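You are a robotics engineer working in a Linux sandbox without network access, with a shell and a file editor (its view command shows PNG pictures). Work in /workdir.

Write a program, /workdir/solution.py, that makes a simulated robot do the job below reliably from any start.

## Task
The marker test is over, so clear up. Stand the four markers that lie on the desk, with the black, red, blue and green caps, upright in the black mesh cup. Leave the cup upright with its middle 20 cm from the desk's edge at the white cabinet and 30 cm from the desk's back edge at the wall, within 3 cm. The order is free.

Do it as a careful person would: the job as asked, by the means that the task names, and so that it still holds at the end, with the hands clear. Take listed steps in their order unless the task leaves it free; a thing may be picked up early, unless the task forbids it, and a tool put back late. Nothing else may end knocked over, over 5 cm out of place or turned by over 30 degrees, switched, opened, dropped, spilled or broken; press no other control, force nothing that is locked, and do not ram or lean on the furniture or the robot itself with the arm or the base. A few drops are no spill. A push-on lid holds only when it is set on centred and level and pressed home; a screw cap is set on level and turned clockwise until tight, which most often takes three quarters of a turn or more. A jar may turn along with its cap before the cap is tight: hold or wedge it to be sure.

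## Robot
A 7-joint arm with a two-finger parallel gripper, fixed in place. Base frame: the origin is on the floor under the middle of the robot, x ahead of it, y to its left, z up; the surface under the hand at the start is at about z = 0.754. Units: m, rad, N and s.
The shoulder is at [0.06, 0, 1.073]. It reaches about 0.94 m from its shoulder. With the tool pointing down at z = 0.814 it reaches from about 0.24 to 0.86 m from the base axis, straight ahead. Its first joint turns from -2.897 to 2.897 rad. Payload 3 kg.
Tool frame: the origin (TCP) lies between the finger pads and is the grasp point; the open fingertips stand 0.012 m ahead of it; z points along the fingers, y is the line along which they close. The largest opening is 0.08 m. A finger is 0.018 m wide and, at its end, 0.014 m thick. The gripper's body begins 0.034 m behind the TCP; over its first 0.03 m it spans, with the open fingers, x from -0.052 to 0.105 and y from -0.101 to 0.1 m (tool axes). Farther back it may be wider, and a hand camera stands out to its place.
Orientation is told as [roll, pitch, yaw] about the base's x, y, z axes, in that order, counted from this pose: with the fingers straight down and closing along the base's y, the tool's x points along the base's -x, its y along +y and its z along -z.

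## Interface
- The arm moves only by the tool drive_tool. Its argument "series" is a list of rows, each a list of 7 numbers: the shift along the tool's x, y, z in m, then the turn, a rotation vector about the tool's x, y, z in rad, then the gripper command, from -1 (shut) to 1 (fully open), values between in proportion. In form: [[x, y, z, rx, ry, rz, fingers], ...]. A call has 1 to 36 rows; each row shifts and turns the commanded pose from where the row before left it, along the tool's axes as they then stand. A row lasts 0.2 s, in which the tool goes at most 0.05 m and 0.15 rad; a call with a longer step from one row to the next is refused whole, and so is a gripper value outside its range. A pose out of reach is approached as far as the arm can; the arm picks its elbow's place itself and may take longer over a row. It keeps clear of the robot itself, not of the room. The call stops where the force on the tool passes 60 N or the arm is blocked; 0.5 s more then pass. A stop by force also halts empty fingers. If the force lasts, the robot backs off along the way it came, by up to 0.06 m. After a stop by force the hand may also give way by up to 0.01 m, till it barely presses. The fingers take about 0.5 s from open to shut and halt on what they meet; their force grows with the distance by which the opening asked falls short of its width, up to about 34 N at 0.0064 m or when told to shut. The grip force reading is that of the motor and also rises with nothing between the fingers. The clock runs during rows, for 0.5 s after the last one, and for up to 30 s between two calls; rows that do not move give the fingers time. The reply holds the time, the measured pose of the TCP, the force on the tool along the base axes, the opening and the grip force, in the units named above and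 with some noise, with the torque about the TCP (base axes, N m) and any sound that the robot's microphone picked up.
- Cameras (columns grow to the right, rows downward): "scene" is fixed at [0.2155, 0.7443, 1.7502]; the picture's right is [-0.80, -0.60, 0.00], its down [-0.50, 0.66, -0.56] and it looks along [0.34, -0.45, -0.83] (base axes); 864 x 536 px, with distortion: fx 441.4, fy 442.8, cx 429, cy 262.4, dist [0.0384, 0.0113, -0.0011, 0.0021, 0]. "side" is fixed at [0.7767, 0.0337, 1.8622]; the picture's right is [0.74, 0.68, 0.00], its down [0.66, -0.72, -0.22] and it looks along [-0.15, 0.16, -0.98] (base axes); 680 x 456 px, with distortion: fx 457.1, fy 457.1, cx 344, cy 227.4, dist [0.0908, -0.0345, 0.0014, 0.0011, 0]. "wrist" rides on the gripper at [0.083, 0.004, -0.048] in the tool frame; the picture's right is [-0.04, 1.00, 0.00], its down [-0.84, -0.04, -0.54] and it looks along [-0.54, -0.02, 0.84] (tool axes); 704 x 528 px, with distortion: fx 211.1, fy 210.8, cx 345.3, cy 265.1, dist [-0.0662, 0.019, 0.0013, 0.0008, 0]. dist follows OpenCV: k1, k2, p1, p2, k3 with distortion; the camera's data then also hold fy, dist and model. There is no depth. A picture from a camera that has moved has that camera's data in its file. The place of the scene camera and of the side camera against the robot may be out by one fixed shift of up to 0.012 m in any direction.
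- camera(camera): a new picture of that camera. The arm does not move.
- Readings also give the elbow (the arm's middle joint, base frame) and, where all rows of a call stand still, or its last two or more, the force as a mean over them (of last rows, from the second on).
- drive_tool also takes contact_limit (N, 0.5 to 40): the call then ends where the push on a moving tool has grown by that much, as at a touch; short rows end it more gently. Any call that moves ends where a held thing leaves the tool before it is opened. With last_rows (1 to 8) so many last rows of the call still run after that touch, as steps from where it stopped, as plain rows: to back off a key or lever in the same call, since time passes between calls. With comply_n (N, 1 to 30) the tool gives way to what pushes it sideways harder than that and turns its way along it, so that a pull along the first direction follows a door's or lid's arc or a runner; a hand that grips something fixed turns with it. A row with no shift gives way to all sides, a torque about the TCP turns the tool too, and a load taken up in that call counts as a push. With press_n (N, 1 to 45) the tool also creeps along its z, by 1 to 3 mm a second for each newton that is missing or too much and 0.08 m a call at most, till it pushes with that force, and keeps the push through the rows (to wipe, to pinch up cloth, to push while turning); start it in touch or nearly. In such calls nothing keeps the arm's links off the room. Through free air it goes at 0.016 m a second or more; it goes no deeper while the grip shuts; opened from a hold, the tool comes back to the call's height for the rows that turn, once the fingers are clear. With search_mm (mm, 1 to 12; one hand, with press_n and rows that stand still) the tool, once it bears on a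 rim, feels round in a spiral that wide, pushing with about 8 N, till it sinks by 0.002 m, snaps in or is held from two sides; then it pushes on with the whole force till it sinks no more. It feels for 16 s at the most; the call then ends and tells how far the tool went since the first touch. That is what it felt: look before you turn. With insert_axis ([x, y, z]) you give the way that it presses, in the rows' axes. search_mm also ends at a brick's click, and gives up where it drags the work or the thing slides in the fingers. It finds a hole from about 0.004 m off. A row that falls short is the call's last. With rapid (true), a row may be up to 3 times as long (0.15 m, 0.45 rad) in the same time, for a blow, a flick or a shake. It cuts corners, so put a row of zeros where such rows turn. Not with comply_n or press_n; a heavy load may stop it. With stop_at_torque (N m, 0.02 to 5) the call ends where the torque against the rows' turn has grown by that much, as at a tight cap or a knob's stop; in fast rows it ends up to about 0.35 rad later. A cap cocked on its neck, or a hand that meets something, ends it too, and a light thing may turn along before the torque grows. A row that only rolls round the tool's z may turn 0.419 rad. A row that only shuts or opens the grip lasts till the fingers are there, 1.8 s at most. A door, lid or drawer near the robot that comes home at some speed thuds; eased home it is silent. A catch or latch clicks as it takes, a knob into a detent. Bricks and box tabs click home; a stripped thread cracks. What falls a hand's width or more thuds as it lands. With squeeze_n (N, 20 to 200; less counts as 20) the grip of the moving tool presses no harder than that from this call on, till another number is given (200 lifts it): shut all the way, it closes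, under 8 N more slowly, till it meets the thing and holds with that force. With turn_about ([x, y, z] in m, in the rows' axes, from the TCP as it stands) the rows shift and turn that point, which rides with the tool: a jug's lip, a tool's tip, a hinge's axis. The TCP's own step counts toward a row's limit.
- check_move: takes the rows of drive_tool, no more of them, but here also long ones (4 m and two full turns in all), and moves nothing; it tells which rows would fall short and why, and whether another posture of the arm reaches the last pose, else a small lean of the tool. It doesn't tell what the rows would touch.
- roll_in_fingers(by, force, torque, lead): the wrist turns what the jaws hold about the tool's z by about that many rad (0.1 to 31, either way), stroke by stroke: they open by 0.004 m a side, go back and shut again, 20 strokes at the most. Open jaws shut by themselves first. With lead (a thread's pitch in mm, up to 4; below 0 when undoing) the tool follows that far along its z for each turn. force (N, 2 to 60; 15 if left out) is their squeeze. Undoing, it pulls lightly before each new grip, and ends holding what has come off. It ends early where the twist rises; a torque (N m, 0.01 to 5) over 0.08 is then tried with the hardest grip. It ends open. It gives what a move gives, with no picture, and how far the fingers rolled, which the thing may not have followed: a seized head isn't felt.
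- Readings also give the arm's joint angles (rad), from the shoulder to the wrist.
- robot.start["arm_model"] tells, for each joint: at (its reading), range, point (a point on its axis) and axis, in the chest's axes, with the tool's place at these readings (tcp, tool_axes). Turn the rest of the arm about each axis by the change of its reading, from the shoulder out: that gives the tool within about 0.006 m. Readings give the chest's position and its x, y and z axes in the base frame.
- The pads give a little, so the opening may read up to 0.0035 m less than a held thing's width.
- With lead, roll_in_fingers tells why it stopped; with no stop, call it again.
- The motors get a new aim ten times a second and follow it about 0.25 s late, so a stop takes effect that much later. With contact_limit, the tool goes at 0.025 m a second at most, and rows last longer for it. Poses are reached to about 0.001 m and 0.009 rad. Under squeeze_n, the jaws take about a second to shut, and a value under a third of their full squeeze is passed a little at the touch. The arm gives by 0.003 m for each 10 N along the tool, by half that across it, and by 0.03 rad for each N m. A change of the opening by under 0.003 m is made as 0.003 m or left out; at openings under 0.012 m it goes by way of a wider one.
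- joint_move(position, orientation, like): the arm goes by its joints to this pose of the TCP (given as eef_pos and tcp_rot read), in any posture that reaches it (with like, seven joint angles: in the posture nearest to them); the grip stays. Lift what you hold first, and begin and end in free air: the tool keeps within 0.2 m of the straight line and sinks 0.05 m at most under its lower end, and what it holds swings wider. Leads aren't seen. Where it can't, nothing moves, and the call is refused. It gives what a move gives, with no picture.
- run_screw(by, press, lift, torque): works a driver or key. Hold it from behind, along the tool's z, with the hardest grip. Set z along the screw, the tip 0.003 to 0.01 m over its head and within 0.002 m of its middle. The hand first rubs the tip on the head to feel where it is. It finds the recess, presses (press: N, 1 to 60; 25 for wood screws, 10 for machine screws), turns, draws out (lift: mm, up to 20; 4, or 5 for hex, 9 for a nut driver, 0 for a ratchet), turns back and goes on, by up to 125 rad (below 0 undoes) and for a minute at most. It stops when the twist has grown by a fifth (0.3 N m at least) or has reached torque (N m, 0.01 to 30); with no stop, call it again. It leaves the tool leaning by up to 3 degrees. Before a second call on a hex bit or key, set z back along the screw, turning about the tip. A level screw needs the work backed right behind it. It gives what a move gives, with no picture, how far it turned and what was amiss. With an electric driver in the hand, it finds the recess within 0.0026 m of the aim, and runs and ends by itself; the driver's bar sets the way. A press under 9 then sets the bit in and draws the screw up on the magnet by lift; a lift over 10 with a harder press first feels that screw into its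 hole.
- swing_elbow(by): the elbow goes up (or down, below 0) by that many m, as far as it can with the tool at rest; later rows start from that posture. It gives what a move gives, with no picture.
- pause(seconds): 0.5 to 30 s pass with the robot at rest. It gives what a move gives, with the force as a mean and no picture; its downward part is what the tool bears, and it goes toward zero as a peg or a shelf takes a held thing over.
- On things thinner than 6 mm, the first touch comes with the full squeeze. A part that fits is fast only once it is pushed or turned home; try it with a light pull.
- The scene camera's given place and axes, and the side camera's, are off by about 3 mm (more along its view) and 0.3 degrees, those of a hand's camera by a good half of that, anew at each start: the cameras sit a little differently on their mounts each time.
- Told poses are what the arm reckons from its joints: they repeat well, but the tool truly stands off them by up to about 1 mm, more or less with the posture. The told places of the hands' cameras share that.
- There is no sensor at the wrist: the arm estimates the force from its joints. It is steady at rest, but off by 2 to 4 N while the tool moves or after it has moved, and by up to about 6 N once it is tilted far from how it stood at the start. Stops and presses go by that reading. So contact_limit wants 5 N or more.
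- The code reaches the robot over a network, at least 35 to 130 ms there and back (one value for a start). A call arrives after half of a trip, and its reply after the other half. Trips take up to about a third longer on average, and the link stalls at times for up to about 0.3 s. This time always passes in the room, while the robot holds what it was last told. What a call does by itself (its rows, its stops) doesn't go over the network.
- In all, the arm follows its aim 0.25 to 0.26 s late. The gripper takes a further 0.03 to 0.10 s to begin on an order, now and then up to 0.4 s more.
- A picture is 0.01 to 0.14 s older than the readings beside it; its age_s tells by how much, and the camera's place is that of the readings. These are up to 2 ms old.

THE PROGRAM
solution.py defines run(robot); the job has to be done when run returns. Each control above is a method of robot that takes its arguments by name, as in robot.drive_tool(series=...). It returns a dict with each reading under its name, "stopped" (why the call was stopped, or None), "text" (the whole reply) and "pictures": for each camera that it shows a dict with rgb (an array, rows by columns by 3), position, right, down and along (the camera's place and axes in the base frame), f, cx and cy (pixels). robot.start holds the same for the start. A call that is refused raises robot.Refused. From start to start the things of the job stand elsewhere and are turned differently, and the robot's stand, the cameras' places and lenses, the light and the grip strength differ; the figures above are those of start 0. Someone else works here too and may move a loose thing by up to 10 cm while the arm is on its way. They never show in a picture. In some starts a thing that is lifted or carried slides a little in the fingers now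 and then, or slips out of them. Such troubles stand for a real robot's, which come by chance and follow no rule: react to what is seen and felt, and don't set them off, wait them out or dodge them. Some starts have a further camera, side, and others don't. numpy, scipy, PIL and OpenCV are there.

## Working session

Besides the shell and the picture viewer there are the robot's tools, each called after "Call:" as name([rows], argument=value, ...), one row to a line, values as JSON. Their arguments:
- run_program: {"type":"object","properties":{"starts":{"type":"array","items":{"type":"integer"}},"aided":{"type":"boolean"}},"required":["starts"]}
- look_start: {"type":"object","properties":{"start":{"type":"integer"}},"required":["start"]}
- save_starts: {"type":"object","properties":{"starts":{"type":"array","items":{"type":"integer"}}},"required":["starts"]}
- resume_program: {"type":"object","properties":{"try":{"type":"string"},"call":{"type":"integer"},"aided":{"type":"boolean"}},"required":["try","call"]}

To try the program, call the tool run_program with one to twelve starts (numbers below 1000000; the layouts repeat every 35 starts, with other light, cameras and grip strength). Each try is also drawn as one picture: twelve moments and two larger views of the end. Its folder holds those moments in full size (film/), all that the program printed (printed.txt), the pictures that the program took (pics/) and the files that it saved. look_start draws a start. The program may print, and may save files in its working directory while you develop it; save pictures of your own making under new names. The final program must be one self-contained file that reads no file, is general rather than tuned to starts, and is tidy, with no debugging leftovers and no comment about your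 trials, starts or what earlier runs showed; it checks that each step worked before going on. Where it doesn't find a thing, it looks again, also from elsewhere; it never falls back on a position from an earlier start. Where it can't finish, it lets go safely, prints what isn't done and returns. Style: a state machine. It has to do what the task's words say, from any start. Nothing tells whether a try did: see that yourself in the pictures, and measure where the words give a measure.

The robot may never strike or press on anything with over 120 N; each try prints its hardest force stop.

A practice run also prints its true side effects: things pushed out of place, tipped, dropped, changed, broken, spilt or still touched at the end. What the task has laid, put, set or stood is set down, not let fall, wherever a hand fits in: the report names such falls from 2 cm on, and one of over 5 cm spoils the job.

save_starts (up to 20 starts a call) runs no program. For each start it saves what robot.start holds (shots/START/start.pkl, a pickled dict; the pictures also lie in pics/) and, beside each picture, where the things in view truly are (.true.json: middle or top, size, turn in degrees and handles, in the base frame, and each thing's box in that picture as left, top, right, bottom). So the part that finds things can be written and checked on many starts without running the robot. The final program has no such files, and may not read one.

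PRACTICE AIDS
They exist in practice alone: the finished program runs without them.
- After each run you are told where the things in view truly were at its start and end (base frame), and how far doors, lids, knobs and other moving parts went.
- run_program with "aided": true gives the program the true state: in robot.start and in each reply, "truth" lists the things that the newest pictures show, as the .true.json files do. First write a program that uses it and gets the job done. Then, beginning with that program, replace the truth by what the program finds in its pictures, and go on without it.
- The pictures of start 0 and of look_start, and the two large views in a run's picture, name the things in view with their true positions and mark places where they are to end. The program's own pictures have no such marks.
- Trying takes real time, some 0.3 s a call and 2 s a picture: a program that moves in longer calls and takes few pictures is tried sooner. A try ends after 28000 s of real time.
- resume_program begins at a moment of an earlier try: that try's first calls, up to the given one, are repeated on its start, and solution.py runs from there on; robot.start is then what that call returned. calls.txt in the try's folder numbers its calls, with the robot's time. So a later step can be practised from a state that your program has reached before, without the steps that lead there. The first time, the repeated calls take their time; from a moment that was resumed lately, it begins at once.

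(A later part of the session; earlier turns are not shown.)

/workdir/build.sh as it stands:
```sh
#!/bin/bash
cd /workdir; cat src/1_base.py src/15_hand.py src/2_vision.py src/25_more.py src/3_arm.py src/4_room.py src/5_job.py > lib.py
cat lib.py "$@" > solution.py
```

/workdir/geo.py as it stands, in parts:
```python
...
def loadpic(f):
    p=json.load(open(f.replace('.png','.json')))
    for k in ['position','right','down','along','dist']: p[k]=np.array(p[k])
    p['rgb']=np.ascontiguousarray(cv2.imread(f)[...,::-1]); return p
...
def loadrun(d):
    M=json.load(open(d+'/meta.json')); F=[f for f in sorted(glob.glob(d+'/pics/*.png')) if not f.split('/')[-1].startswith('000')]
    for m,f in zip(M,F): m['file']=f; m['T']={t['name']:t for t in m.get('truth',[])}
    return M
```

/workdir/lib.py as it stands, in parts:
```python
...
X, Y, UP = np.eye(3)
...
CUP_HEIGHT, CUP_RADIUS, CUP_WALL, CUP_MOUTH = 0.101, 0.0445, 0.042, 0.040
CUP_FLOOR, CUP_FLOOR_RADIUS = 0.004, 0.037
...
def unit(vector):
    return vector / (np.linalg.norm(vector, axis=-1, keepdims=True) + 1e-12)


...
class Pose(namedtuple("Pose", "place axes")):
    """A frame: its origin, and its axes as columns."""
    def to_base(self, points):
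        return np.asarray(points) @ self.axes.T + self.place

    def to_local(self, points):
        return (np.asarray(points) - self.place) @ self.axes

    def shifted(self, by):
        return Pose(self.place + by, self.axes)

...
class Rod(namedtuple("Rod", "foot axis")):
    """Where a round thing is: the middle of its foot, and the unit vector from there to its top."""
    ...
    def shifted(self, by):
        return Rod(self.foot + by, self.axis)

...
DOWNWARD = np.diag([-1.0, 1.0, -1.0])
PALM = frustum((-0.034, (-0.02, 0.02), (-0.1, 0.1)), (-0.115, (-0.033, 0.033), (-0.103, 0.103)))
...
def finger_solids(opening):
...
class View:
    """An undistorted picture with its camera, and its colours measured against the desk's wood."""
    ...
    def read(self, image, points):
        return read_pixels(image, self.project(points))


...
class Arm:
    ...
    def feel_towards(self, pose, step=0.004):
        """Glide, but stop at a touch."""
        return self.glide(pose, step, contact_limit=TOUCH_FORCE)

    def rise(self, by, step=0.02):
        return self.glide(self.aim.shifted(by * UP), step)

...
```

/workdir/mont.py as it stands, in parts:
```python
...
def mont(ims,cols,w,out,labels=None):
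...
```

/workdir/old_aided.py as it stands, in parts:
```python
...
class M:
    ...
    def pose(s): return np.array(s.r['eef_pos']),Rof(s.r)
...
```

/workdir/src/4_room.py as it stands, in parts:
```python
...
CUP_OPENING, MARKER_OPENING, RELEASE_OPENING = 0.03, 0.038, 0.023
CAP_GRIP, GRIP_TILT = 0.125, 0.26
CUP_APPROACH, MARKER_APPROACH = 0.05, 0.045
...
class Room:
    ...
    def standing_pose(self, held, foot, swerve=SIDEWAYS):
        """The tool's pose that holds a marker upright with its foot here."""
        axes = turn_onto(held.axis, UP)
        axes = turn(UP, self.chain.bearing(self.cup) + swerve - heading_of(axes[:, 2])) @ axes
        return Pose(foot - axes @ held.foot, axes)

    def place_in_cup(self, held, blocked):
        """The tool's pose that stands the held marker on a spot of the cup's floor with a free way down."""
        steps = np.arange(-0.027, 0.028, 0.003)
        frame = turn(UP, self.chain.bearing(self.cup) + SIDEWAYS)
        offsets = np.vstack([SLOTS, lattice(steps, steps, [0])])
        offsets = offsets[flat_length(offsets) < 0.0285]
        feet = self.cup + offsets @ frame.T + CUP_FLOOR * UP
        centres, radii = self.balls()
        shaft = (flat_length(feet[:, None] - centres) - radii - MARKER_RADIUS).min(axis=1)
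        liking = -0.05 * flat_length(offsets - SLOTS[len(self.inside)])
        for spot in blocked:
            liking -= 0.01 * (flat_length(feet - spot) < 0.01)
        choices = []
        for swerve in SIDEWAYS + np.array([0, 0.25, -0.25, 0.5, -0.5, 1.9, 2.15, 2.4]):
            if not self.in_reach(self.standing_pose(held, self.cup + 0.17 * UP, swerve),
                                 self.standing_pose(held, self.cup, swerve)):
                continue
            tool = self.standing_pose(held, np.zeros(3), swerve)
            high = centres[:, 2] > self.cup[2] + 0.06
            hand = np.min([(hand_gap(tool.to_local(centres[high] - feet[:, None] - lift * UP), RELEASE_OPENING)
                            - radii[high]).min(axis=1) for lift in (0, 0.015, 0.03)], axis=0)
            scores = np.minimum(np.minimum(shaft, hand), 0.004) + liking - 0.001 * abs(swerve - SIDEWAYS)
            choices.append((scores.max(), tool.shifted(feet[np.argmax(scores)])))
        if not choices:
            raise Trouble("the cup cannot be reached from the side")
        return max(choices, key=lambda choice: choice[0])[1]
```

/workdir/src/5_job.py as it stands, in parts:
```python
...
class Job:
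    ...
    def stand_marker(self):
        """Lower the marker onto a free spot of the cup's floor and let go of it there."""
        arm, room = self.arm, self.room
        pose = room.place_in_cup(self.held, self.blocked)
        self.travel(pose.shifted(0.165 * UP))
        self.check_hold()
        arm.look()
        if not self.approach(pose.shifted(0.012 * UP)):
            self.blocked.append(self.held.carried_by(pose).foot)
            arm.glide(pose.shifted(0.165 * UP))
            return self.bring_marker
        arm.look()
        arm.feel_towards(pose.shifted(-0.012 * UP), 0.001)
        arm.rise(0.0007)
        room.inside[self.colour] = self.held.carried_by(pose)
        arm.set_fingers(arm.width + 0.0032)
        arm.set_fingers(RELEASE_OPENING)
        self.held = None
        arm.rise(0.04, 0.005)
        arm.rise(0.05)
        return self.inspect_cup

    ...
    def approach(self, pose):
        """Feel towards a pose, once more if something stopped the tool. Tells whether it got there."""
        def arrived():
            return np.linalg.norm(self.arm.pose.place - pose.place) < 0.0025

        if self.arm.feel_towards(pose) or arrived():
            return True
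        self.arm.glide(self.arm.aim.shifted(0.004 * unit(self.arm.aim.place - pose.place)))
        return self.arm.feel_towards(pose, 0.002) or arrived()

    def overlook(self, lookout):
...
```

Call:
run_program(starts=[0,3,5,6,8,13,18,20,23,32], aided=true)

```text
start 0: the program ran to its end; ended at 262 s after 167 calls; force stops 0; side effects: none; picture: runs/007_start0/film.png
truly, at the start (base frame, m): mesh pen cup middle [0.933, 0.078, 0.805], turned 107.0 degrees; wooden desk top [0.722, 0.385, 0.754], turned -88.0 degrees; black-capped marker middle [0.501, 0.426, 0.762], turned -88.0 degrees; red-capped marker middle [0.598, 0.51, 0.762], turned -88.0 degrees; blue-capped marker middle [0.47, 0.224, 0.762], turned -88.0 degrees; green-capped marker middle [0.535, 0.327, 0.762], turned -88.0 degrees; marker cap middle [0.41, 0.222, 0.763], turned -88.0 degrees
truly, at the end (base frame, m): mesh pen cup middle [0.72, 0.17, 0.805], turned 112.0 degrees; wooden desk top [0.722, 0.385, 0.754], turned -88.0 degrees; black-capped marker middle [0.732, 0.197, 0.827], turned 39.0 degrees; red-capped marker middle [0.698, 0.17, 0.827], turned 38.0 degrees; blue-capped marker middle [0.714, 0.15, 0.827], turned 40.0 degrees; green-capped marker middle [0.747, 0.176, 0.827], turned 38.0 degrees; marker cap middle [0.698, 0.17, 0.886], turned 38.0 degrees; marker cap middle [0.731, 0.197, 0.886], turned 39.0 degrees; marker cap middle [0.714, 0.151, 0.886], turned 40.0 degrees; marker cap middle [0.747, 0.177, 0.886], turned 38.0 degrees
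Done: the four markers stand in the cup, and the cup is in its place.

start 3: the program ran to its end; ended at 239 s after 166 calls; force stops 0; side effects: none; picture: runs/007_start3/film.png
truly, at the start (base frame, m): mesh pen cup middle [0.858, -0.048, 0.808], turned 42.0 degrees; wooden desk top [0.739, 0.292, 0.758], turned -90.0 degrees; black-capped marker middle [0.52, 0.341, 0.766], turned -90.0 degrees; red-capped marker middle [0.62, 0.421, 0.766], turned -90.0 degrees; blue-capped marker middle [0.481, 0.14, 0.766], turned -90.0 degrees; green-capped marker middle [0.551, 0.241, 0.766], turned -90.0 degrees; marker cap middle [0.461, 0.34, 0.766], turned -90.0 degrees; marker cap middle [0.492, 0.24, 0.766], turned -90.0 degrees; marker cap middle [0.561, 0.421, 0.766], turned -90.0 degrees; marker cap middle [0.422, 0.14, 0.766], turned -90.0 degrees
truly, at the end (base frame, m): mesh pen cup middle [0.721, 0.075, 0.808], turned 36.0 degrees; wooden desk top [0.739, 0.292, 0.758], turned -90.0 degrees; black-capped marker middle [0.731, 0.097, 0.83], turned 31.0 degrees; red-capped marker middle [0.695, 0.076, 0.83], turned 31.0 degrees; blue-capped marker middle [0.707, 0.055, 0.83], turned 30.0 degrees; green-capped marker middle [0.744, 0.076, 0.83], turned 31.0 degrees; marker cap middle [0.694, 0.076, 0.89], turned 31.0 degrees; marker cap middle [0.73, 0.097, 0.89], turned 31.0 degrees; marker cap middle [0.706, 0.055, 0.89], turned 30.0 degrees; marker cap middle [0.744, 0.076, 0.89], turned 31.0 degrees
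Done: the four markers stand in the cup, and the cup is in its place.

start 5: the program ran to its end; ended at 262 s after 169 calls; force stops 0; side effects: none; picture: runs/007_start5/film.png
truly, at the start (base frame, m): mesh pen cup middle [0.662, 0.367, 0.8], turned -158.0 degrees; wooden desk top [0.679, 0.431, 0.75], turned -84.0 degrees; black-capped marker middle [0.456, 0.459, 0.758], turned -84.0 degrees; red-capped marker middle [0.548, 0.548, 0.758], turned -84.0 degrees; blue-capped marker middle [0.436, 0.256, 0.758], turned -84.0 degrees; green-capped marker middle [0.496, 0.363, 0.758], turned -84.0 degrees
truly, at the end (base frame, m): mesh pen cup middle [0.684, 0.214, 0.8], turned -157.0 degrees; wooden desk top [0.679, 0.431, 0.75], turned -84.0 degrees; black-capped marker middle [0.688, 0.238, 0.823], turned 58.0 degrees; red-capped marker middle [0.659, 0.21, 0.823], turned 56.0 degrees; blue-capped marker middle [0.677, 0.192, 0.823], turned 52.0 degrees; green-capped marker middle [0.707, 0.22, 0.823], turned 55.0 degrees; marker cap middle [0.658, 0.211, 0.882], turned 56.0 degrees; marker cap middle [0.688, 0.239, 0.882], turned 58.0 degrees; marker cap middle [0.676, 0.192, 0.882], turned 52.0 degrees; marker cap middle [0.706, 0.22, 0.882], turned 55.0 degrees
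Done: the four markers stand in the cup, and the cup is in its place.

start 6: the program ran to its end; ended at 246 s after 165 calls; force stops 0; side effects: none; picture: runs/007_start6/film.png
truly, at the start (base frame, m): mesh pen cup middle [0.745, 0.024, 0.802], turned 19.0 degrees; wooden desk top [0.693, 0.34, 0.752], turned -88.0 degrees; black-capped marker middle [0.472, 0.381, 0.76], turned -88.0 degrees; red-capped marker middle [0.569, 0.465, 0.76], turned -88.0 degrees; blue-capped marker middle [0.441, 0.18, 0.76], turned -88.0 degrees; green-capped marker middle [0.507, 0.283, 0.76], turned -88.0 degrees; marker cap middle [0.413, 0.379, 0.76], turned -88.0 degrees; marker cap middle [0.447, 0.28, 0.76], turned -88.0 degrees; marker cap middle [0.381, 0.177, 0.76], turned -88.0 degrees; marker cap middle [0.51, 0.463, 0.76], turned -88.0 degrees
truly, at the end (base frame, m): mesh pen cup middle [0.684, 0.121, 0.802], turned 15.0 degrees; wooden desk top [0.693, 0.34, 0.752], turned -88.0 degrees; black-capped marker middle [0.693, 0.143, 0.824], turned 36.0 degrees; red-capped marker middle [0.658, 0.119, 0.824], turned 35.0 degrees; blue-capped marker middle [0.672, 0.097, 0.824], turned 35.0 degrees; green-capped marker middle [0.708, 0.121, 0.824], turned 22.0 degrees; marker cap middle [0.658, 0.119, 0.884], turned 35.0 degrees; marker cap middle [0.692, 0.143, 0.884], turned 36.0 degrees; marker cap middle [0.671, 0.098, 0.884], turned 35.0 degrees; marker cap middle [0.707, 0.122, 0.884], turned 22.0 degrees
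Done: the four markers stand in the cup, and the cup is in its place.

start 8: the program ran to its end; ended at 256 s after 166 calls; force stops 0; side effects: none; picture: runs/007_start8/film.png
truly, at the start (base frame, m): mesh pen cup middle [0.778, -0.035, 0.804], turned -24.0 degrees; wooden desk top [0.732, 0.331, 0.753], turned -90.0 degrees; black-capped marker middle [0.513, 0.381, 0.761], turned -90.0 degrees; red-capped marker middle [0.613, 0.461, 0.761], turned -90.0 degrees; blue-capped marker middle [0.473, 0.181, 0.761], turned -90.0 degrees; green-capped marker middle [0.543, 0.281, 0.761], turned -90.0 degrees
truly, at the end (base frame, m): mesh pen cup middle [0.713, 0.111, 0.804], turned -27.0 degrees; wooden desk top [0.732, 0.331, 0.753], turned -90.0 degrees; black-capped marker middle [0.721, 0.134, 0.826], turned 34.0 degrees; red-capped marker middle [0.686, 0.111, 0.826], turned 34.0 degrees; blue-capped marker middle [0.701, 0.09, 0.826], turned 34.0 degrees; green-capped marker middle [0.735, 0.113, 0.826], turned 30.0 degrees; marker cap middle [0.686, 0.112, 0.885], turned 34.0 degrees; marker cap middle [0.72, 0.135, 0.885], turned 34.0 degrees; marker cap middle [0.7, 0.09, 0.885], turned 34.0 degrees; marker cap middle [0.734, 0.114, 0.885], turned 30.0 degrees
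Done: the four markers stand in the cup, and the cup is in its place.

start 13: the program ran to its end; ended at 262 s after 173 calls; force stops 0; side effects: marker black/cap came off; picture: runs/007_start13/film.png
truly, at the start (base frame, m): mesh pen cup middle [0.876, 0.223, 0.807], turned 14.0 degrees; wooden desk top [0.625, 0.39, 0.756], turned -84.0 degrees; black-capped marker middle [0.403, 0.417, 0.764], turned -84.0 degrees; red-capped marker middle [0.494, 0.507, 0.764], turned -84.0 degrees; blue-capped marker middle [0.384, 0.214, 0.764], turned -84.0 degrees; green-capped marker middle [0.443, 0.32, 0.764], turned -84.0 degrees
truly, at the end (base frame, m): mesh pen cup middle [0.635, 0.172, 0.807], turned 14.0 degrees; wooden desk top [0.625, 0.39, 0.756], turned -84.0 degrees; black-capped marker middle [0.471, 0.403, 0.764], turned -57.0 degrees; red-capped marker middle [0.61, 0.168, 0.829], turned 53.0 degrees; blue-capped marker middle [0.627, 0.149, 0.829], turned 53.0 degrees; green-capped marker middle [0.659, 0.176, 0.829], turned 54.0 degrees; marker cap middle [0.609, 0.168, 0.888], turned 53.0 degrees; marker cap middle [0.626, 0.149, 0.888], turned 53.0 degrees; marker cap middle [0.658, 0.177, 0.888], turned 54.0 degrees; marker cap middle [0.642, 0.196, 0.777], turned 56.0 degrees
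Done: the four markers stand in the cup, and the cup is in its place.

start 18: the program ran to its end; ended at 88 s after 84 calls; force stops 0; side effects: none; picture: runs/007_start18/film.png
truly, at the start (base frame, m): mesh pen cup middle [0.638, 0.056, 0.791], turned 92.0 degrees; wooden desk top [0.779, 0.32, 0.74], turned -94.0 degrees; black-capped marker middle [0.564, 0.383, 0.748], turned -94.0 degrees; red-capped marker middle [0.669, 0.457, 0.748], turned -94.0 degrees; blue-capped marker middle [0.512, 0.186, 0.748], turned -94.0 degrees; green-capped marker middle [0.588, 0.281, 0.748], turned -94.0 degrees; marker cap middle [0.529, 0.285, 0.749], turned -94.0 degrees; marker cap middle [0.453, 0.189, 0.749], turned -94.0 degrees; marker cap middle [0.505, 0.387, 0.749], turned -94.0 degrees
truly, at the end (base frame, m): mesh pen cup middle [0.638, 0.056, 0.791], turned 92.0 degrees; wooden desk top [0.779, 0.32, 0.74], turned -94.0 degrees; black-capped marker middle [0.564, 0.383, 0.748], turned -94.0 degrees; red-capped marker middle [0.669, 0.457, 0.748], turned -94.0 degrees; blue-capped marker middle [0.512, 0.186, 0.748], turned -94.0 degrees; green-capped marker middle [0.588, 0.281, 0.748], turned -94.0 degrees; marker cap middle [0.453, 0.189, 0.749], turned -94.0 degrees; marker cap middle [0.529, 0.285, 0.749], turned -94.0 degrees; folded paper middle [0.884, 0.161, 0.741], its own corners [[0.823, 0.201, 0.74], [0.819, 0.13, 0.742], [0.943, 0.12, 0.742], [0.947, 0.196, 0.74]], 39% lying open; marker cap middle [0.505, 0.387, 0.749], turned -94.0 degrees; marker cap middle [0.609, 0.46, 0.749], turned -94.0 degrees
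Not done: the black marker is not in the cup; the red marker is not in the cup; the blue marker is not in the cup; the green marker is not in the cup; the cup is not in its place.

start 20: the program ran to its end; ended at 285 s after 186 calls; force stops 0; side effects: none; picture: runs/007_start20/film.png
truly, at the start (base frame, m): mesh pen cup middle [0.73, 0.466, 0.808], turned 104.0 degrees; wooden desk top [0.478, 0.716, 0.758], turned -83.0 degrees; black-capped marker middle [0.255, 0.741, 0.766], turned -83.0 degrees; red-capped marker middle [0.345, 0.832, 0.766], turned -83.0 degrees; blue-capped marker middle [0.239, 0.538, 0.766], turned -83.0 degrees; green-capped marker middle [0.297, 0.645, 0.766], turned -83.0 degrees; marker cap middle [0.18, 0.531, 0.767], turned -83.0 degrees
truly, at the end (base frame, m): mesh pen cup middle [0.483, 0.5, 0.808], turned 103.0 degrees; wooden desk top [0.478, 0.716, 0.758], turned -83.0 degrees; black-capped marker middle [0.475, 0.523, 0.831], turned 74.0 degrees; red-capped marker middle [0.465, 0.483, 0.831], turned 55.0 degrees; blue-capped marker middle [0.499, 0.516, 0.831], turned 74.0 degrees; green-capped marker middle [0.488, 0.475, 0.831], turned 75.0 degrees; marker cap middle [0.474, 0.523, 0.89], turned 74.0 degrees; marker cap middle [0.464, 0.484, 0.89], turned 55.0 degrees; marker cap middle [0.499, 0.516, 0.89], turned 74.0 degrees; marker cap middle [0.487, 0.475, 0.89], turned 75.0 degrees
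Done: the four markers stand in the cup, and the cup is in its place.

start 23: the program ran to its end; ended at 274 s after 179 calls; force stops 0; side effects: none; picture: runs/007_start23/film.png
truly, at the start (base frame, m): mesh pen cup middle [0.089, -0.704, 0.797], turned 44.0 degrees; wooden desk top [0.379, -0.654, 0.746], turned -179.0 degrees; black-capped marker middle [0.424, -0.435, 0.754], turned -179.0 degrees; red-capped marker middle [0.506, -0.532, 0.754], turned -179.0 degrees; blue-capped marker middle [0.223, -0.4, 0.754], turned -179.0 degrees; green-capped marker middle [0.324, -0.467, 0.754], turned -179.0 degrees; marker cap middle [0.221, -0.34, 0.755], turned -179.0 degrees; marker cap middle [0.323, -0.408, 0.755], turned -179.0 degrees
truly, at the end (base frame, m): mesh pen cup middle [0.163, -0.642, 0.797], turned 44.0 degrees; wooden desk top [0.379, -0.654, 0.746], turned -179.0 degrees; black-capped marker middle [0.186, -0.652, 0.819], turned -57.0 degrees; red-capped marker middle [0.163, -0.616, 0.819], turned -56.0 degrees; blue-capped marker middle [0.141, -0.63, 0.819], turned -46.0 degrees; green-capped marker middle [0.165, -0.666, 0.819], turned -54.0 degrees; marker cap middle [0.163, -0.616, 0.878], turned -56.0 degrees; marker cap middle [0.186, -0.651, 0.878], turned -57.0 degrees; marker cap middle [0.141, -0.63, 0.878], turned -46.0 degrees; marker cap middle [0.165, -0.666, 0.878], turned -54.0 degrees
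Done: the four markers stand in the cup, and the cup is in its place.

start 32: the program ran to its end; ended at 271 s after 171 calls; force stops 0; side effects: none; picture: runs/007_start32/film.png
truly, at the start (base frame, m): mesh pen cup middle [0.583, 0.576, 0.798], turned -110.0 degrees; wooden desk top [0.338, 0.736, 0.748], turned -45.0 degrees; black-capped marker middle [0.148, 0.617, 0.755], turned -45.0 degrees; red-capped marker middle [0.162, 0.744, 0.755], turned -45.0 degrees; blue-capped marker middle [0.261, 0.447, 0.755], turned -45.0 degrees; green-capped marker middle [0.24, 0.567, 0.755], turned -45.0 degrees
truly, at the end (base frame, m): mesh pen cup middle [0.483, 0.571, 0.798], turned -113.0 degrees; wooden desk top [0.338, 0.736, 0.748], turned -45.0 degrees; black-capped marker middle [0.475, 0.595, 0.82], turned 92.0 degrees; red-capped marker middle [0.466, 0.555, 0.82], turned 96.0 degrees; blue-capped marker middle [0.491, 0.549, 0.82], turned 92.0 degrees; green-capped marker middle [0.498, 0.59, 0.82], turned 91.0 degrees; marker cap middle [0.465, 0.555, 0.879], turned 96.0 degrees; marker cap middle [0.474, 0.595, 0.879], turned 92.0 degrees; marker cap middle [0.491, 0.549, 0.879], turned 92.0 degrees; marker cap middle [0.498, 0.59, 0.879], turned 91.0 degrees
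inspect_cup: the hand cannot get to a place that it needs
inspect_cup: the hand cannot get to a place that it needs
inspect_cup: the hand cannot get to a place that it needs
inspect_cup: the hand cannot get to a place that it needs
Done: the four markers stand in the cup, and the cup is in its place.
```

```bash
cd /workdir; grep -A32 "STATE take_marker black" runs/007_start13/log.txt | cut -c1-175; grep "find_cup" runs/007_start18/log.txt | head -6; python3 - <<'E'
from geo import *; from mont import *
M=[m for m in loadrun('runs/007_start13') if m['tag'].endswith('black')][:6]
M+=[m for m in loadrun('runs/007_start18') if m['tag'].startswith('take_cup')][:2]
mont([cv2.imread(m['file']) for m in M],4,480,'v/a.png',[m['tag'] for m in M])
for m in M[:4]: print([(t['centre'],t['tilt']) for t in m['truth'] if t['name']=='marker cap'])
E
```

```text
STATE take_marker black cup [0.6347 0.1732 0.7567] cpu 5.1
  105 drive 156.2 [0.598, 0.3082, 0.9172] F [-3.7, 2.0, -1.9] w 0.04 0.0 q [0.91, 0.86, -0.12, 1.42, -0.93, 1.75, -0.76]  
  106 joint 158.0 [0.514, 0.3424, 0.9121] F [-0.9, 2.8, -2.4] w 0.0371 0.1 q [0.96, 0.5, -0.08, 1.87, -0.78, 1.33, -0.06]  
  107 joint 159.7 [0.431, 0.3774, 0.9073] F [0.0, 0.6, -2.6] w 0.0371 0.0 q [0.96, 0.25, -0.04, 2.2, -0.63, 0.9, 0.6]  
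  108 joint 161.4 [0.3471, 0.4125, 0.902] F [1.9, -0.2, -1.8] w 0.0371 0.0 q [0.99, 0.11, -0.02, 2.48, -0.48, 0.43, 1.28]  
  109 PIC wrist []
     find_marker ['black'] [0.4756 0.4266 0.765 ] [-0.9939 -0.1103  0.    ]
  110 joint 163.0 [0.3496, 0.4126, 0.8165] F [-0.2, 1.2, 0.4] w 0.0371 0.0 q [1.09, 0.34, -0.16, 2.44, -0.65, 0.24, 1.46]  
  111 PIC wrist []
     find_marker ['black'] [0.4825 0.4271 0.765 ] [-0.9941 -0.1083  0.    ]
  112 drive 166.3 [0.3494, 0.4131, 0.7723] F [-0.9, 2.5, -0.4] w 0.0371 0.2 q [1.14, 0.48, -0.22, 2.39, -0.71, 0.14, 1.55] {'contact_limit': 6} 
  113 drive 167.8 [0.3494, 0.413, 0.7718] F [-0.7, 1.3, 0.0] w 0.0148 19.6 q [1.15, 0.48, -0.22, 2.39, -0.72, 0.14, 1.55] {'squeeze_n': 22} 
  114 drive 169.4 [0.3492, 0.4121, 0.817] F [-0.4, 1.6, -1.2] w 0.0148 19.9 q [1.09, 0.34, -0.16, 2.44, -0.65, 0.24, 1.46]  
STATE bring_marker black cup [0.6347 0.1732 0.7567] cpu 5.8
  115 joint 171.4 [0.4112, 0.3706, 0.8587] F [-2.0, 2.3, -2.8] w 0.0148 20.1 q [1.03, 0.29, -0.12, 2.31, -0.79, 0.7, 0.68]  
  116 joint 173.1 [0.4731, 0.3304, 0.9012] F [-1.6, 1.1, -3.3] w 0.0148 19.7 q [1.03, 0.33, -0.12, 2.18, -1.01, 1.09, -0.01]  
  117 joint 174.7 [0.5349, 0.2895, 0.9433] F [-3.2, 2.5, -5.2] w 0.0148 20.2 q [1.03, 0.44, -0.16, 2.06, -1.23, 1.42, -0.65]  
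  118 PIC wrist [('black', [0.471, 0.403, 0.764], 90)]
     find_held ['black'] [-0.1208  0.      0.039 ] [ 0.9664 -0.     -0.2571]
STATE stand_marker black cup [0.6347 0.1732 0.7567] cpu 5.9
  119 joint 176.7 [0.6374, 0.2019, 1.0528] F [-3.0, 2.4, -4.4] w 0.0145 19.6 q [0.76, 0.27, -0.13, 2.04, -1.4, 1.31, -0.87]  
  120 PIC wrist []
  121 drive 182.1 [0.6377, 0.2013, 0.9605] F [-3.8, 3.4, -2.7] w 0.0145 19.6 q [0.74, 0.44, -0.13, 2.03, -1.43, 1.27, -0.71] {'contact_limit': 6} stopped in row 23: the force 
  122 drive 182.9 [0.6375, 0.2016, 0.9653] F [-3.9, 2.9, -4.3] w 0.0145 19.4 q [0.74, 0.43, -0.13, 2.03, -1.43, 1.28, -0.72]  
  123 drive 190.1 [0.638, 0.202, 0.9002] F [-1.7, 1.9, 0.0] w 0.0145 19.4 q [0.74, 0.56, -0.12, 1.99, -1.45, 1.26, -0.62] {'contact_limit': 6} 
  124 PIC wrist []
  125 drive 195.8 [0.6372, 0.2021, 0.8769] F [-2.8, 2.2, -2.5] w 0.0145 19.7 q [0.74, 0.62, -0.12, 1.97, -1.45, 1.25, -0.58] {'contact_limit': 6} 
  126 drive 196.6 [0.6373, 0.2021, 0.8771] F [-2.8, 2.3, -2.5] w 0.0145 19.6 q [0.74, 0.62, -0.12, 1.97, -1.45, 1.25, -0.58]  
  127 drive 197.8 [0.6372, 0.2022, 0.8774] F [-3.0, 2.1, -3.9] w 0.0165 0.1 q [0.74, 0.62, -0.12, 1.97, -1.45, 1.25, -0.58]  
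  128 drive 198.8 [0.6372, 0.2022, 0.8774] F [-3.0, 2.0, -4.0] w 0.0226 0.0 q [0.74, 0.62, -0.12, 1.97, -1.45, 1.25, -0.58]  
  129 drive 201.2 [0.6372, 0.2019, 0.918] F [-0.8, 1.3, -3.7] w 0.0226 0.1 q [0.74, 0.52, -0.12, 2.0, -1.44, 1.26, -0.64]  
  130 drive 202.4 [0.637, 0.2018, 0.9671] F [-1.7, 1.9, -4.8] w 0.0226 0.1 q [0.74, 0.42, -0.12, 2.03, -1.43, 1.28, -0.72]  
STATE inspect_cup black cup [0.6347 0.1732 0.7567] cpu 6.5
     find_cup [] [0.6347 0.0603 0.754 ]
     find_cup [] [0.6351 0.0543 0.7407]
     find_cup [] [0.6361 0.0538 0.7407]
     find_cup [] None
     find_cup [] [0.6348 0.054  0.7407]
     find_cup [] [0.636  0.0538 0.7407]
[([0.344, 0.41, 0.765], 90), ([0.435, 0.501, 0.765], 90), ([0.626, 0.149, 0.888], 0), ([0.658, 0.177, 0.888], 0)]
[([0.344, 0.41, 0.765], 90), ([0.435, 0.501, 0.765], 90), ([0.626, 0.149, 0.888], 0), ([0.658, 0.177, 0.888], 0)]
[([0.539, 0.283, 0.949], 0), ([0.626, 0.149, 0.888], 0), ([0.658, 0.177, 0.888], 0), ([0.435, 0.501, 0.765], 90)]
[([0.642, 0.195, 1.058], 1), ([0.658, 0.177, 0.888], 0), ([0.626, 0.149, 0.888], 0)]
```

View /workdir/v/a.png

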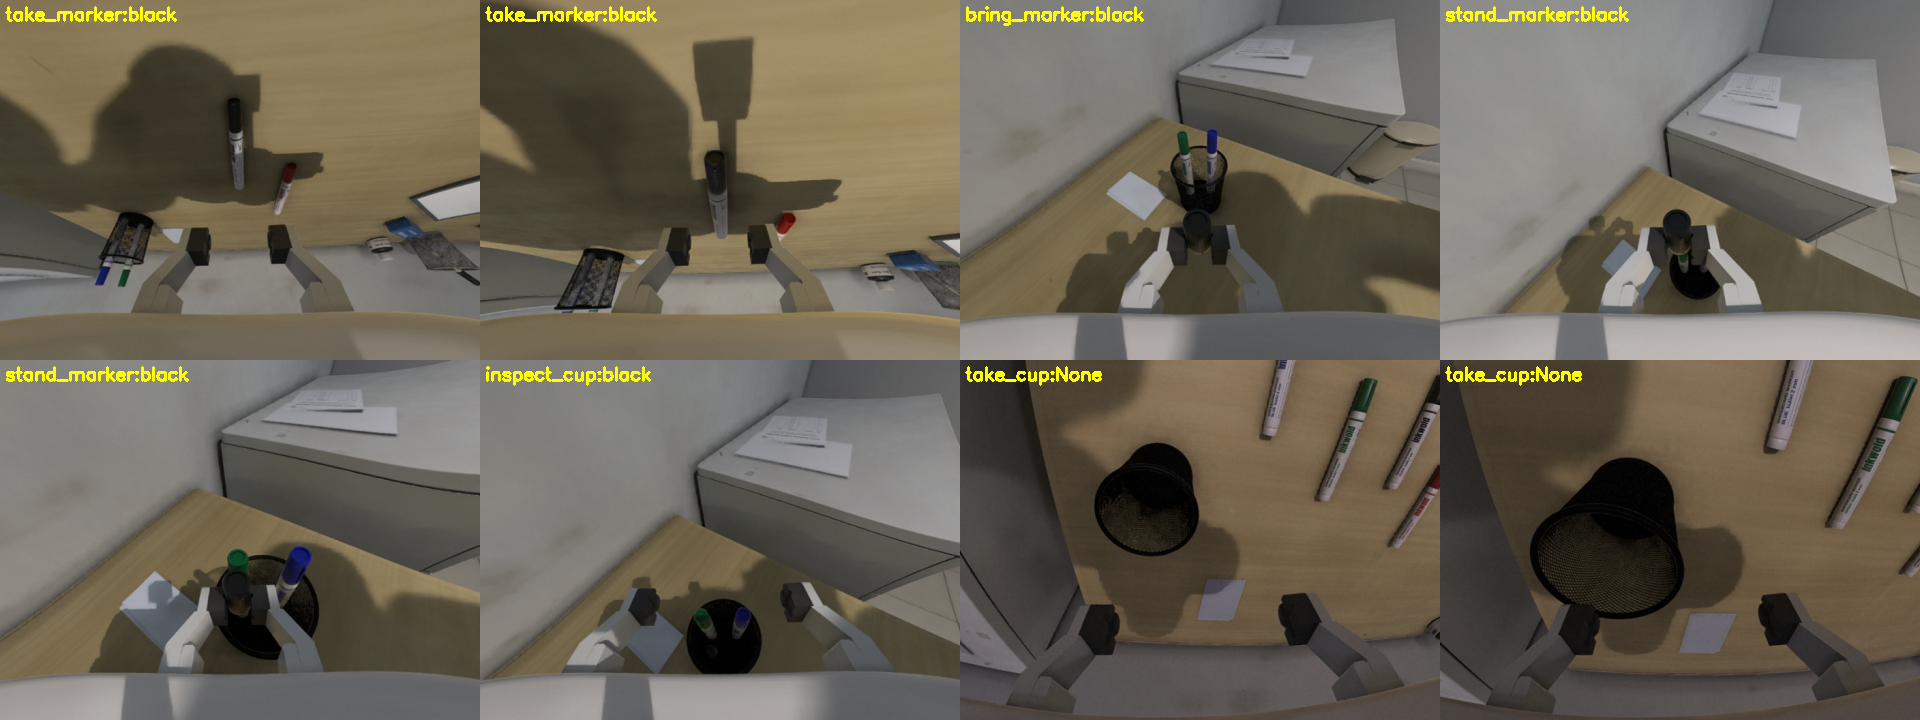

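```bash
cd /workdir && cat > h1.py <<'E'
from lib import *
import geo,glob,sys
np.set_printoptions(precision=1,suppress=True,linewidth=200)
def mpose(m): return Pose(np.array(m['pos']),Rotation.from_euler('xyz',m['rot']).as_matrix()@DOWNWARD)
def mview(m):
    P=mpose(m); return View(geo.loadpic(m['file']),[P.to_base(s) for s in finger_solids(m['width'])+[PALM]])
def trod(m,c):
    t=m['T'].get(c+'-capped marker')
    if t is None: return None
    p=np.array(t['centre']); caps=[np.array(k['centre']) for k in m['truth'] if k['name']=='marker cap' and abs(k['tilt']-t['tilt'])<=1 and abs(k['yaw']-t['yaw'])<=1]
    caps=[k for k in caps if abs(np.linalg.norm(k-p)-0.0593)<0.002 and abs(np.degrees(np.arccos(abs(unit(k-p)[2])))-t['tilt'])<3]
    if not caps: return None
    a=unit(caps[0]-p); return Rod(p-0.069*a,a)
if __name__=='__main__':
  for d in sorted(sum([glob.glob('runs/'+a+'*') for a in sys.argv[1:]],[])):
    o={}
    for m in geo.loadrun(d):
        if ':' in m['tag']:
            s,c=m['tag'].split(':')
            if not m['held']: continue
        else:
            c,_,s=m['tag'].partition('_')
            if s not in('grip','lifted','over','in') or c=='cup' or m['cam']!='wrist': continue
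        t=m['T'].get(c+'-capped marker')
        if t: o.setdefault(c,[]).append(mpose(m).to_local(t['centre'])*1000)
    print(d[5:],*[c[:3]+':'+('%.0f,%.0f'%tuple(np.mean(v,0)[::2]) if np.ptp(v,axis=0).max()<1.8 else ' > '.join('%.0f,%.0f,%.0f'%tuple(x) for x in v)) for c,v in o.items()],sep=' | ')
E
python3 h1.py 004 005 006 007
```

```text
Traceback (most recent call last):
  File "/workdir/h1.py", line 17, in <module>
    for m in geo.loadrun(d):
             ~~~~~~~~~~~^^^
  File "/workdir/geo.py", line 25, in loadrun
    M=json.load(open(d+'/meta.json')); F=[f for f in sorted(glob.glob(d+'/pics/*.png')) if not f.split('/')[-1].startswith('000')]
                ~~~~^^^^^^^^^^^^^^^^
FileNotFoundError: [Errno 2] No such file or directory: 'runs/004_start0/meta.json'
```

```bash
cd /workdir && python3 h1.py 005 006 007; for i in 007_start13 007_start6 006_start4 007_start3 007_start8; do echo $i; grep -A5 "STATE carry_cup" runs/$i/log.txt | cut -c1-90 | tail -5; done
```

```text
005_start1 | blu:-35,19
005_start13 | blu:-34,21
005_start18 | blu:-33,20 | gre:-34,20 | bla:-34,-0,21 > -34,-0,20 > -32,0,25 > -18,1,41 | red:-35,0,21 > -35,1,20 > -33,0,24 > -33,-0,23
005_start2 | blu:-34,20
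005_start29 | blu:-34,20
005_start3 | blu:-34,20 | gre:-35,21 | bla:-34,0,21 > -34,-0,23 > -34,0,23 > -16,-0,42 | red:-34,0,20 > -34,-0,20 > -34,0,20 > -34,0,17
005_start30 | blu:-33,20
005_start4 | blu:-34,21 | gre:-34,-1,20 > -33,-1,20 > -33,1,20 > -33,1,21 | bla:-34,-0,21 > -34,-0,21 > -33,1,23 > -25,1,35 | red:-34,-1,20 > -33,-1,22 > -33,0,22 > -32,1,23
005_start5 | blu:-34,21 | gre:-34,21 | bla:-35,21 | red:-34,20
005_start6 | blu:-33,21
005_start7 | blu:-34,20
005_start8 | blu:-34,21 | gre:-35,20 | bla:-34,21 | red:-34,0,20 > -33,1,20 > -33,0,22 > -33,-0,21
006_start1 | gre:-54,22 | blu:-54,22 | bla:-49,21 | red:-54,22
006_start29 | gre:-52,21 | blu:-52,21 | bla:-52,22 | red:-52,22
006_start4 | gre:-57,23 | blu:-57,23 | bla:-52,22 | red:-57,23
007_start0 | gre:-53,22 | blu:-53,21 | bla:-48,21 | red:-52,21
007_start13 | gre:-53,23 | blu:-53,23 | bla:-206,-26,-77 > -347,-4,-177 > -199,-4,-217 | red:-53,23
007_start18
007_start20 | blu:-56,22 | gre:-55,22 | bla:-56,22 | red:-56,22
007_start23 | gre:-54,22 | blu:-55,23 | bla:-51,21 | red:-53,22
007_start3 | gre:-55,22 | blu:-56,22 | bla:-52,22 | red:-56,23
007_start32 | gre:-54,21 | blu:-54,22 | bla:-54,22 | red:-54,22
007_start5 | gre:-55,22 | blu:-55,22 | bla:-55,21 | red:-55,22
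007_start6 | gre:-54,24 | blu:-55,24 | bla:-56,23 | red:-55,23
007_start8 | gre:-56,22 | blu:-56,23 | bla:-52,22 | red:-57,23
007_start13
  26 drive 33.5 [0.8646, 0.2649, 0.8753] F [0.2, 1.6, -2.8] w 0.0043 36.5 q [0.33, 1.04, -
  27 drive 36.7 [0.6241, 0.2113, 0.8755] F [0.0, 1.6, -2.7] w 0.0043 36.0 q [0.44, 0.38, -
  28 drive 41.7 [0.6237, 0.2113, 0.8482] F [0.2, 1.4, -0.1] w 0.0043 36.0 q [0.45, 0.44, -
  29 drive 42.5 [0.6237, 0.2113, 0.8491] F [0.3, 1.3, -1.2] w 0.0043 36.0 q [0.45, 0.44, -
  30 drive 44.1 [0.625, 0.2105, 0.8476] F [-0.4, 1.2, 0.3] w 0.0046 36.5 q [0.45, 0.45, -0
007_start6
  26 drive 35.4 [0.7417, 0.0668, 0.8703] F [-0.4, 1.8, -1.0] w 0.0042 39.8 q [0.13, 0.65, 
  27 drive 37.1 [0.681, 0.1607, 0.8707] F [0.4, 0.3, -2.0] w 0.0042 39.8 q [0.27, 0.53, -0
  28 drive 42.4 [0.6816, 0.1611, 0.8432] F [-0.4, 2.5, -1.5] w 0.0042 39.5 q [0.27, 0.58, 
  29 drive 43.1 [0.6813, 0.1611, 0.8441] F [-0.7, 2.8, -0.7] w 0.0042 40.2 q [0.26, 0.58, 
  30 drive 44.6 [0.6821, 0.1607, 0.8434] F [0.3, 2.6, 0.1] w 0.0042 40.1 q [0.27, 0.59, -0
006_start4
  24 drive 33.4 [0.6351, 0.0787, 0.8693] F [0.5, 3.2, -2.0] w 0.0044 31.9 q [0.18, 0.39, -
  25 drive 35.2 [0.7189, 0.0899, 0.8692] F [0.0, 3.6, -2.5] w 0.0044 31.4 q [0.18, 0.6, -0
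  26 drive 40.6 [0.7195, 0.0895, 0.842] F [0.1, 1.4, -2.4] w 0.0044 32.0 q [0.18, 0.65, -0
  27 drive 41.5 [0.7184, 0.0897, 0.8428] F [-1.0, 0.5, -2.7] w 0.0044 32.7 q [0.18, 0.65, 
  28 drive 43.1 [0.7189, 0.0898, 0.8423] F [-2.0, 1.7, 0.1] w 0.0044 32.2 q [0.18, 0.65, -
007_start3
  27 drive 33.4 [0.8582, -0.0054, 0.8764] F [0.8, 1.9, -0.1] w 0.0038 34.7 q [-0.01, 1.13,
  28 drive 36.0 [0.7216, 0.1142, 0.8766] F [0.6, 2.1, 0.2] w 0.0038 34.8 q [0.15, 0.6, 0.0
  29 drive 41.1 [0.7224, 0.1148, 0.8492] F [0.3, 1.6, 1.9] w 0.0038 34.7 q [0.16, 0.65, 0.
  30 drive 41.8 [0.7213, 0.1142, 0.8502] F [0.5, 1.8, 1.6] w 0.0038 34.9 q [0.15, 0.65, 0.
  31 drive 43.4 [0.7228, 0.1137, 0.8491] F [1.1, 1.1, 2.0] w 0.004 34.9 q [0.15, 0.65, 0.0
007_start8
  27 drive 36.8 [0.7777, 0.0077, 0.8724] F [0.1, 2.4, -1.8] w 0.004 32.1 q [0.04, 0.75, -0
  28 drive 38.9 [0.7151, 0.151, 0.8716] F [-0.5, 0.0, -1.6] w 0.004 32.3 q [0.24, 0.61, -0
  29 drive 44.0 [0.7151, 0.1508, 0.8443] F [-1.2, 0.8, 0.5] w 0.004 31.7 q [0.24, 0.66, -0
  30 drive 44.7 [0.7146, 0.151, 0.8452] F [-0.6, 0.7, -0.4] w 0.004 31.5 q [0.24, 0.66, -0
  31 drive 46.4 [0.715, 0.1513, 0.8437] F [-2.7, 0.6, 0.8] w 0.004 32.2 q [0.24, 0.66, -0.
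```

```bash
cd /workdir && grep "squeeze_n': 22" runs/007_start20/log.txt | cut -c1-100; python3 - <<'E'
s=open('src/4_room.py').read()
s=s.replace("CAP_GRIP, GRIP_TILT = 0.125, 0.26","BARREL_GRIP, GRIP_TILT = 0.1, 0.26").replace("CAP_GRIP","BARREL_GRIP")
s=s.replace('''            tool = self.standing_pose(held, np.zeros(3), swerve)
''','''            tool = self.standing_pose(held, np.zeros(3), swerve)
            fingers = tool.to_base(np.concatenate(finger_solids(0)))[:, 2].min()
            tool = tool.shifted(max(0, CUP_HEIGHT - CUP_FLOOR + 0.003 - fingers) * UP)
''').replace("np.minimum(np.minimum(shaft, hand), 0.004)","np.minimum(np.minimum(shaft, hand + 0.002), 0.004)")
open('src/4_room.py','w').write(s)
s=open('src/5_job.py').read().replace("CAP_GRIP","BARREL_GRIP")
s=s.replace('''        arm.feel_towards(pose.shifted(-0.012 * UP), 0.001)
        arm.rise(0.0007)
''','''        arm.feel_towards(pose, 0.002)
''')
open('src/5_job.py','w').write(s)
E
./build.sh src/dev.py
```

```text
  42 drive 61.8 [0.1796, 0.5314, 0.7733] F [-0.7, -0.9, 0.2] w 0.0148 21.0 q [1.52, 0.54, -0.16, 2.2
  76 drive 112.5 [0.2384, 0.6388, 0.7739] F [-0.1, 0.7, 2.8] w 0.0148 17.1 q [1.43, 0.76, -0.12, 1.7
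  110 drive 164.3 [0.1964, 0.7343, 0.7731] F [0.2, -0.5, 0.7] w 0.0148 21.2 q [1.51, 1.0, -0.11, 1.3
  141 drive 217.2 [0.2876, 0.8236, 0.7747] F [0.8, -0.4, 1.5] w 0.014 20.9 q [1.4, 1.48, -0.07, 0.53
  160 drive 248.3 [0.2823, 0.6971, 0.7732] F [0.5, 0.4, -0.7] w 0.0143 21.8 q [1.23, 0.89, 0.03, 1.6
```

Call:
run_program(starts=[13,3,7,9,10,11], aided=true)

```text
start 13: the program ran to its end; ended at 242 s after 165 calls; force stops 0; side effects: none; picture: runs/008_start13/film.png
truly, at the start (base frame, m): mesh pen cup middle [0.876, 0.223, 0.807], turned 14.0 degrees; wooden desk top [0.625, 0.39, 0.756], turned -84.0 degrees; black-capped marker middle [0.403, 0.417, 0.764], turned -84.0 degrees; red-capped marker middle [0.494, 0.507, 0.764], turned -84.0 degrees; blue-capped marker middle [0.384, 0.214, 0.764], turned -84.0 degrees; green-capped marker middle [0.443, 0.32, 0.764], turned -84.0 degrees
truly, at the end (base frame, m): mesh pen cup middle [0.635, 0.171, 0.807], turned 15.0 degrees; wooden desk top [0.625, 0.39, 0.756], turned -84.0 degrees; black-capped marker middle [0.645, 0.191, 0.829], turned 34.0 degrees; red-capped marker middle [0.615, 0.162, 0.829], turned 43.0 degrees; blue-capped marker middle [0.627, 0.147, 0.829], turned 47.0 degrees; green-capped marker middle [0.659, 0.174, 0.829], turned 53.0 degrees; marker cap middle [0.614, 0.162, 0.888], turned 43.0 degrees; marker cap middle [0.645, 0.192, 0.888], turned 34.0 degrees; marker cap middle [0.627, 0.147, 0.888], turned 47.0 degrees; marker cap middle [0.658, 0.175, 0.888], turned 53.0 degrees
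Done: the four markers stand in the cup, and the cup is in its place.

start 3: the program ran to its end; ended at 233 s after 167 calls; force stops 0; side effects: none; picture: runs/008_start3/film.png
truly, at the start (base frame, m): mesh pen cup middle [0.858, -0.048, 0.808], turned 42.0 degrees; wooden desk top [0.739, 0.292, 0.758], turned -90.0 degrees; black-capped marker middle [0.52, 0.341, 0.766], turned -90.0 degrees; red-capped marker middle [0.62, 0.421, 0.766], turned -90.0 degrees; blue-capped marker middle [0.481, 0.14, 0.766], turned -90.0 degrees; green-capped marker middle [0.551, 0.241, 0.766], turned -90.0 degrees; marker cap middle [0.461, 0.34, 0.766], turned -90.0 degrees; marker cap middle [0.492, 0.24, 0.766], turned -90.0 degrees; marker cap middle [0.561, 0.421, 0.766], turned -90.0 degrees; marker cap middle [0.422, 0.14, 0.766], turned -90.0 degrees
truly, at the end (base frame, m): mesh pen cup middle [0.719, 0.074, 0.808], turned 39.0 degrees; wooden desk top [0.739, 0.292, 0.758], turned -90.0 degrees; black-capped marker middle [0.726, 0.1, 0.83], turned 31.0 degrees; red-capped marker middle [0.694, 0.072, 0.83], turned 33.0 degrees; blue-capped marker middle [0.704, 0.055, 0.83], turned 33.0 degrees; green-capped marker middle [0.741, 0.074, 0.83], turned 32.0 degrees; marker cap middle [0.693, 0.072, 0.89], turned 33.0 degrees; marker cap middle [0.726, 0.1, 0.89], turned 31.0 degrees; marker cap middle [0.703, 0.056, 0.89], turned 33.0 degrees; marker cap middle [0.74, 0.075, 0.89], turned 32.0 degrees
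Done: the four markers stand in the cup, and the cup is in its place.

start 7: the program ran to its end; ended at 261 s after 180 calls; force stops 0; side effects: none; picture: runs/008_start7/film.png
truly, at the start (base frame, m): mesh pen cup middle [0.597, -0.075, 0.804], turned -15.0 degrees; wooden desk top [0.702, 0.27, 0.753], turned -96.0 degrees; black-capped marker middle [0.489, 0.342, 0.761], turned -96.0 degrees; red-capped marker middle [0.597, 0.412, 0.761], turned -96.0 degrees; blue-capped marker middle [0.429, 0.148, 0.761], turned -96.0 degrees; green-capped marker middle [0.509, 0.24, 0.761], turned -96.0 degrees
truly, at the end (base frame, m): mesh pen cup middle [0.66, 0.055, 0.804], turned -15.0 degrees; wooden desk top [0.702, 0.27, 0.753], turned -96.0 degrees; black-capped marker middle [0.669, 0.077, 0.826], turned 27.0 degrees; red-capped marker middle [0.636, 0.064, 0.826], turned 29.0 degrees; blue-capped marker middle [0.643, 0.036, 0.826], turned 29.0 degrees; green-capped marker middle [0.681, 0.054, 0.826], turned 28.0 degrees; marker cap middle [0.636, 0.064, 0.885], turned 29.0 degrees; marker cap middle [0.669, 0.078, 0.885], turned 27.0 degrees; marker cap middle [0.643, 0.036, 0.885], turned 29.0 degrees; marker cap middle [0.681, 0.055, 0.885], turned 28.0 degrees
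Done: the four markers stand in the cup, and the cup is in its place.

start 9: the program ran to its end; ended at 238 s after 163 calls; force stops 0; side effects: none; picture: runs/008_start9/film.png
truly, at the start (base frame, m): mesh pen cup middle [0.793, -0.007, 0.799], turned -75.0 degrees; wooden desk top [0.766, 0.267, 0.749], turned -97.0 degrees; black-capped marker middle [0.554, 0.342, 0.757], turned -97.0 degrees; red-capped marker middle [0.663, 0.41, 0.757], turned -97.0 degrees; blue-capped marker middle [0.491, 0.148, 0.757], turned -97.0 degrees; green-capped marker middle [0.572, 0.239, 0.757], turned -97.0 degrees; marker cap middle [0.432, 0.155, 0.757], turned -97.0 degrees
truly, at the end (base frame, m): mesh pen cup middle [0.723, 0.052, 0.799], turned -77.0 degrees; wooden desk top [0.766, 0.267, 0.749], turned -97.0 degrees; black-capped marker middle [0.733, 0.072, 0.821], turned 28.0 degrees; red-capped marker middle [0.696, 0.051, 0.821], turned 28.0 degrees; blue-capped marker middle [0.708, 0.03, 0.821], turned 28.0 degrees; green-capped marker middle [0.746, 0.05, 0.821], turned 29.0 degrees; marker cap middle [0.696, 0.052, 0.881], turned 28.0 degrees; marker cap middle [0.733, 0.072, 0.881], turned 28.0 degrees; marker cap middle [0.708, 0.031, 0.881], turned 28.0 degrees; marker cap middle [0.745, 0.051, 0.881], turned 29.0 degrees
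Done: the four markers stand in the cup, and the cup is in its place.

start 10: the program ran to its end; ended at 236 s after 163 calls; force stops 0; side effects: none; picture: runs/008_start10/film.png
truly, at the start (base frame, m): mesh pen cup middle [0.906, 0.038, 0.808], turned 106.0 degrees; wooden desk top [0.716, 0.349, 0.758], turned -87.0 degrees; black-capped marker middle [0.495, 0.388, 0.766], turned -87.0 degrees; red-capped marker middle [0.591, 0.473, 0.766], turned -87.0 degrees; blue-capped marker middle [0.465, 0.187, 0.766], turned -87.0 degrees; green-capped marker middle [0.53, 0.29, 0.766], turned -87.0 degrees; marker cap middle [0.405, 0.184, 0.766], turned -87.0 degrees; marker cap middle [0.471, 0.287, 0.766], turned -87.0 degrees; marker cap middle [0.436, 0.385, 0.766], turned -87.0 degrees
truly, at the end (base frame, m): mesh pen cup middle [0.711, 0.13, 0.808], turned 108.0 degrees; wooden desk top [0.716, 0.349, 0.758], turned -87.0 degrees; black-capped marker middle [0.721, 0.153, 0.83], turned 35.0 degrees; red-capped marker middle [0.688, 0.128, 0.83], turned 29.0 degrees; blue-capped marker middle [0.702, 0.108, 0.83], turned 33.0 degrees; green-capped marker middle [0.736, 0.132, 0.83], turned 35.0 degrees; marker cap middle [0.687, 0.128, 0.89], turned 29.0 degrees; marker cap middle [0.721, 0.154, 0.89], turned 35.0 degrees; marker cap middle [0.701, 0.108, 0.89], turned 33.0 degrees; marker cap middle [0.736, 0.133, 0.89], turned 35.0 degrees
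Done: the four markers stand in the cup, and the cup is in its place.

start 11: the program ran to its end; ended at 229 s after 160 calls; force stops 0; side effects: none; picture: runs/008_start11/film.png
truly, at the start (base frame, m): mesh pen cup middle [0.837, 0.108, 0.796], turned -20.0 degrees; wooden desk top [0.643, 0.384, 0.746], turned -84.0 degrees; black-capped marker middle [0.42, 0.41, 0.754], turned -84.0 degrees; red-capped marker middle [0.511, 0.5, 0.754], turned -84.0 degrees; blue-capped marker middle [0.402, 0.207, 0.754], turned -84.0 degrees; green-capped marker middle [0.461, 0.314, 0.754], turned -84.0 degrees
truly, at the end (base frame, m): mesh pen cup middle [0.649, 0.164, 0.796], turned -21.0 degrees; wooden desk top [0.643, 0.384, 0.746], turned -84.0 degrees; black-capped marker middle [0.658, 0.187, 0.819], turned 46.0 degrees; red-capped marker middle [0.627, 0.158, 0.819], turned 40.0 degrees; blue-capped marker middle [0.639, 0.144, 0.819], turned 42.0 degrees; green-capped marker middle [0.674, 0.169, 0.819], turned 42.0 degrees; marker cap middle [0.627, 0.158, 0.878], turned 40.0 degrees; marker cap middle [0.658, 0.187, 0.878], turned 46.0 degrees; marker cap middle [0.638, 0.145, 0.878], turned 42.0 degrees; marker cap middle [0.673, 0.169, 0.878], turned 42.0 degrees
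Done: the four markers stand in the cup, and the cup is in its place.
```

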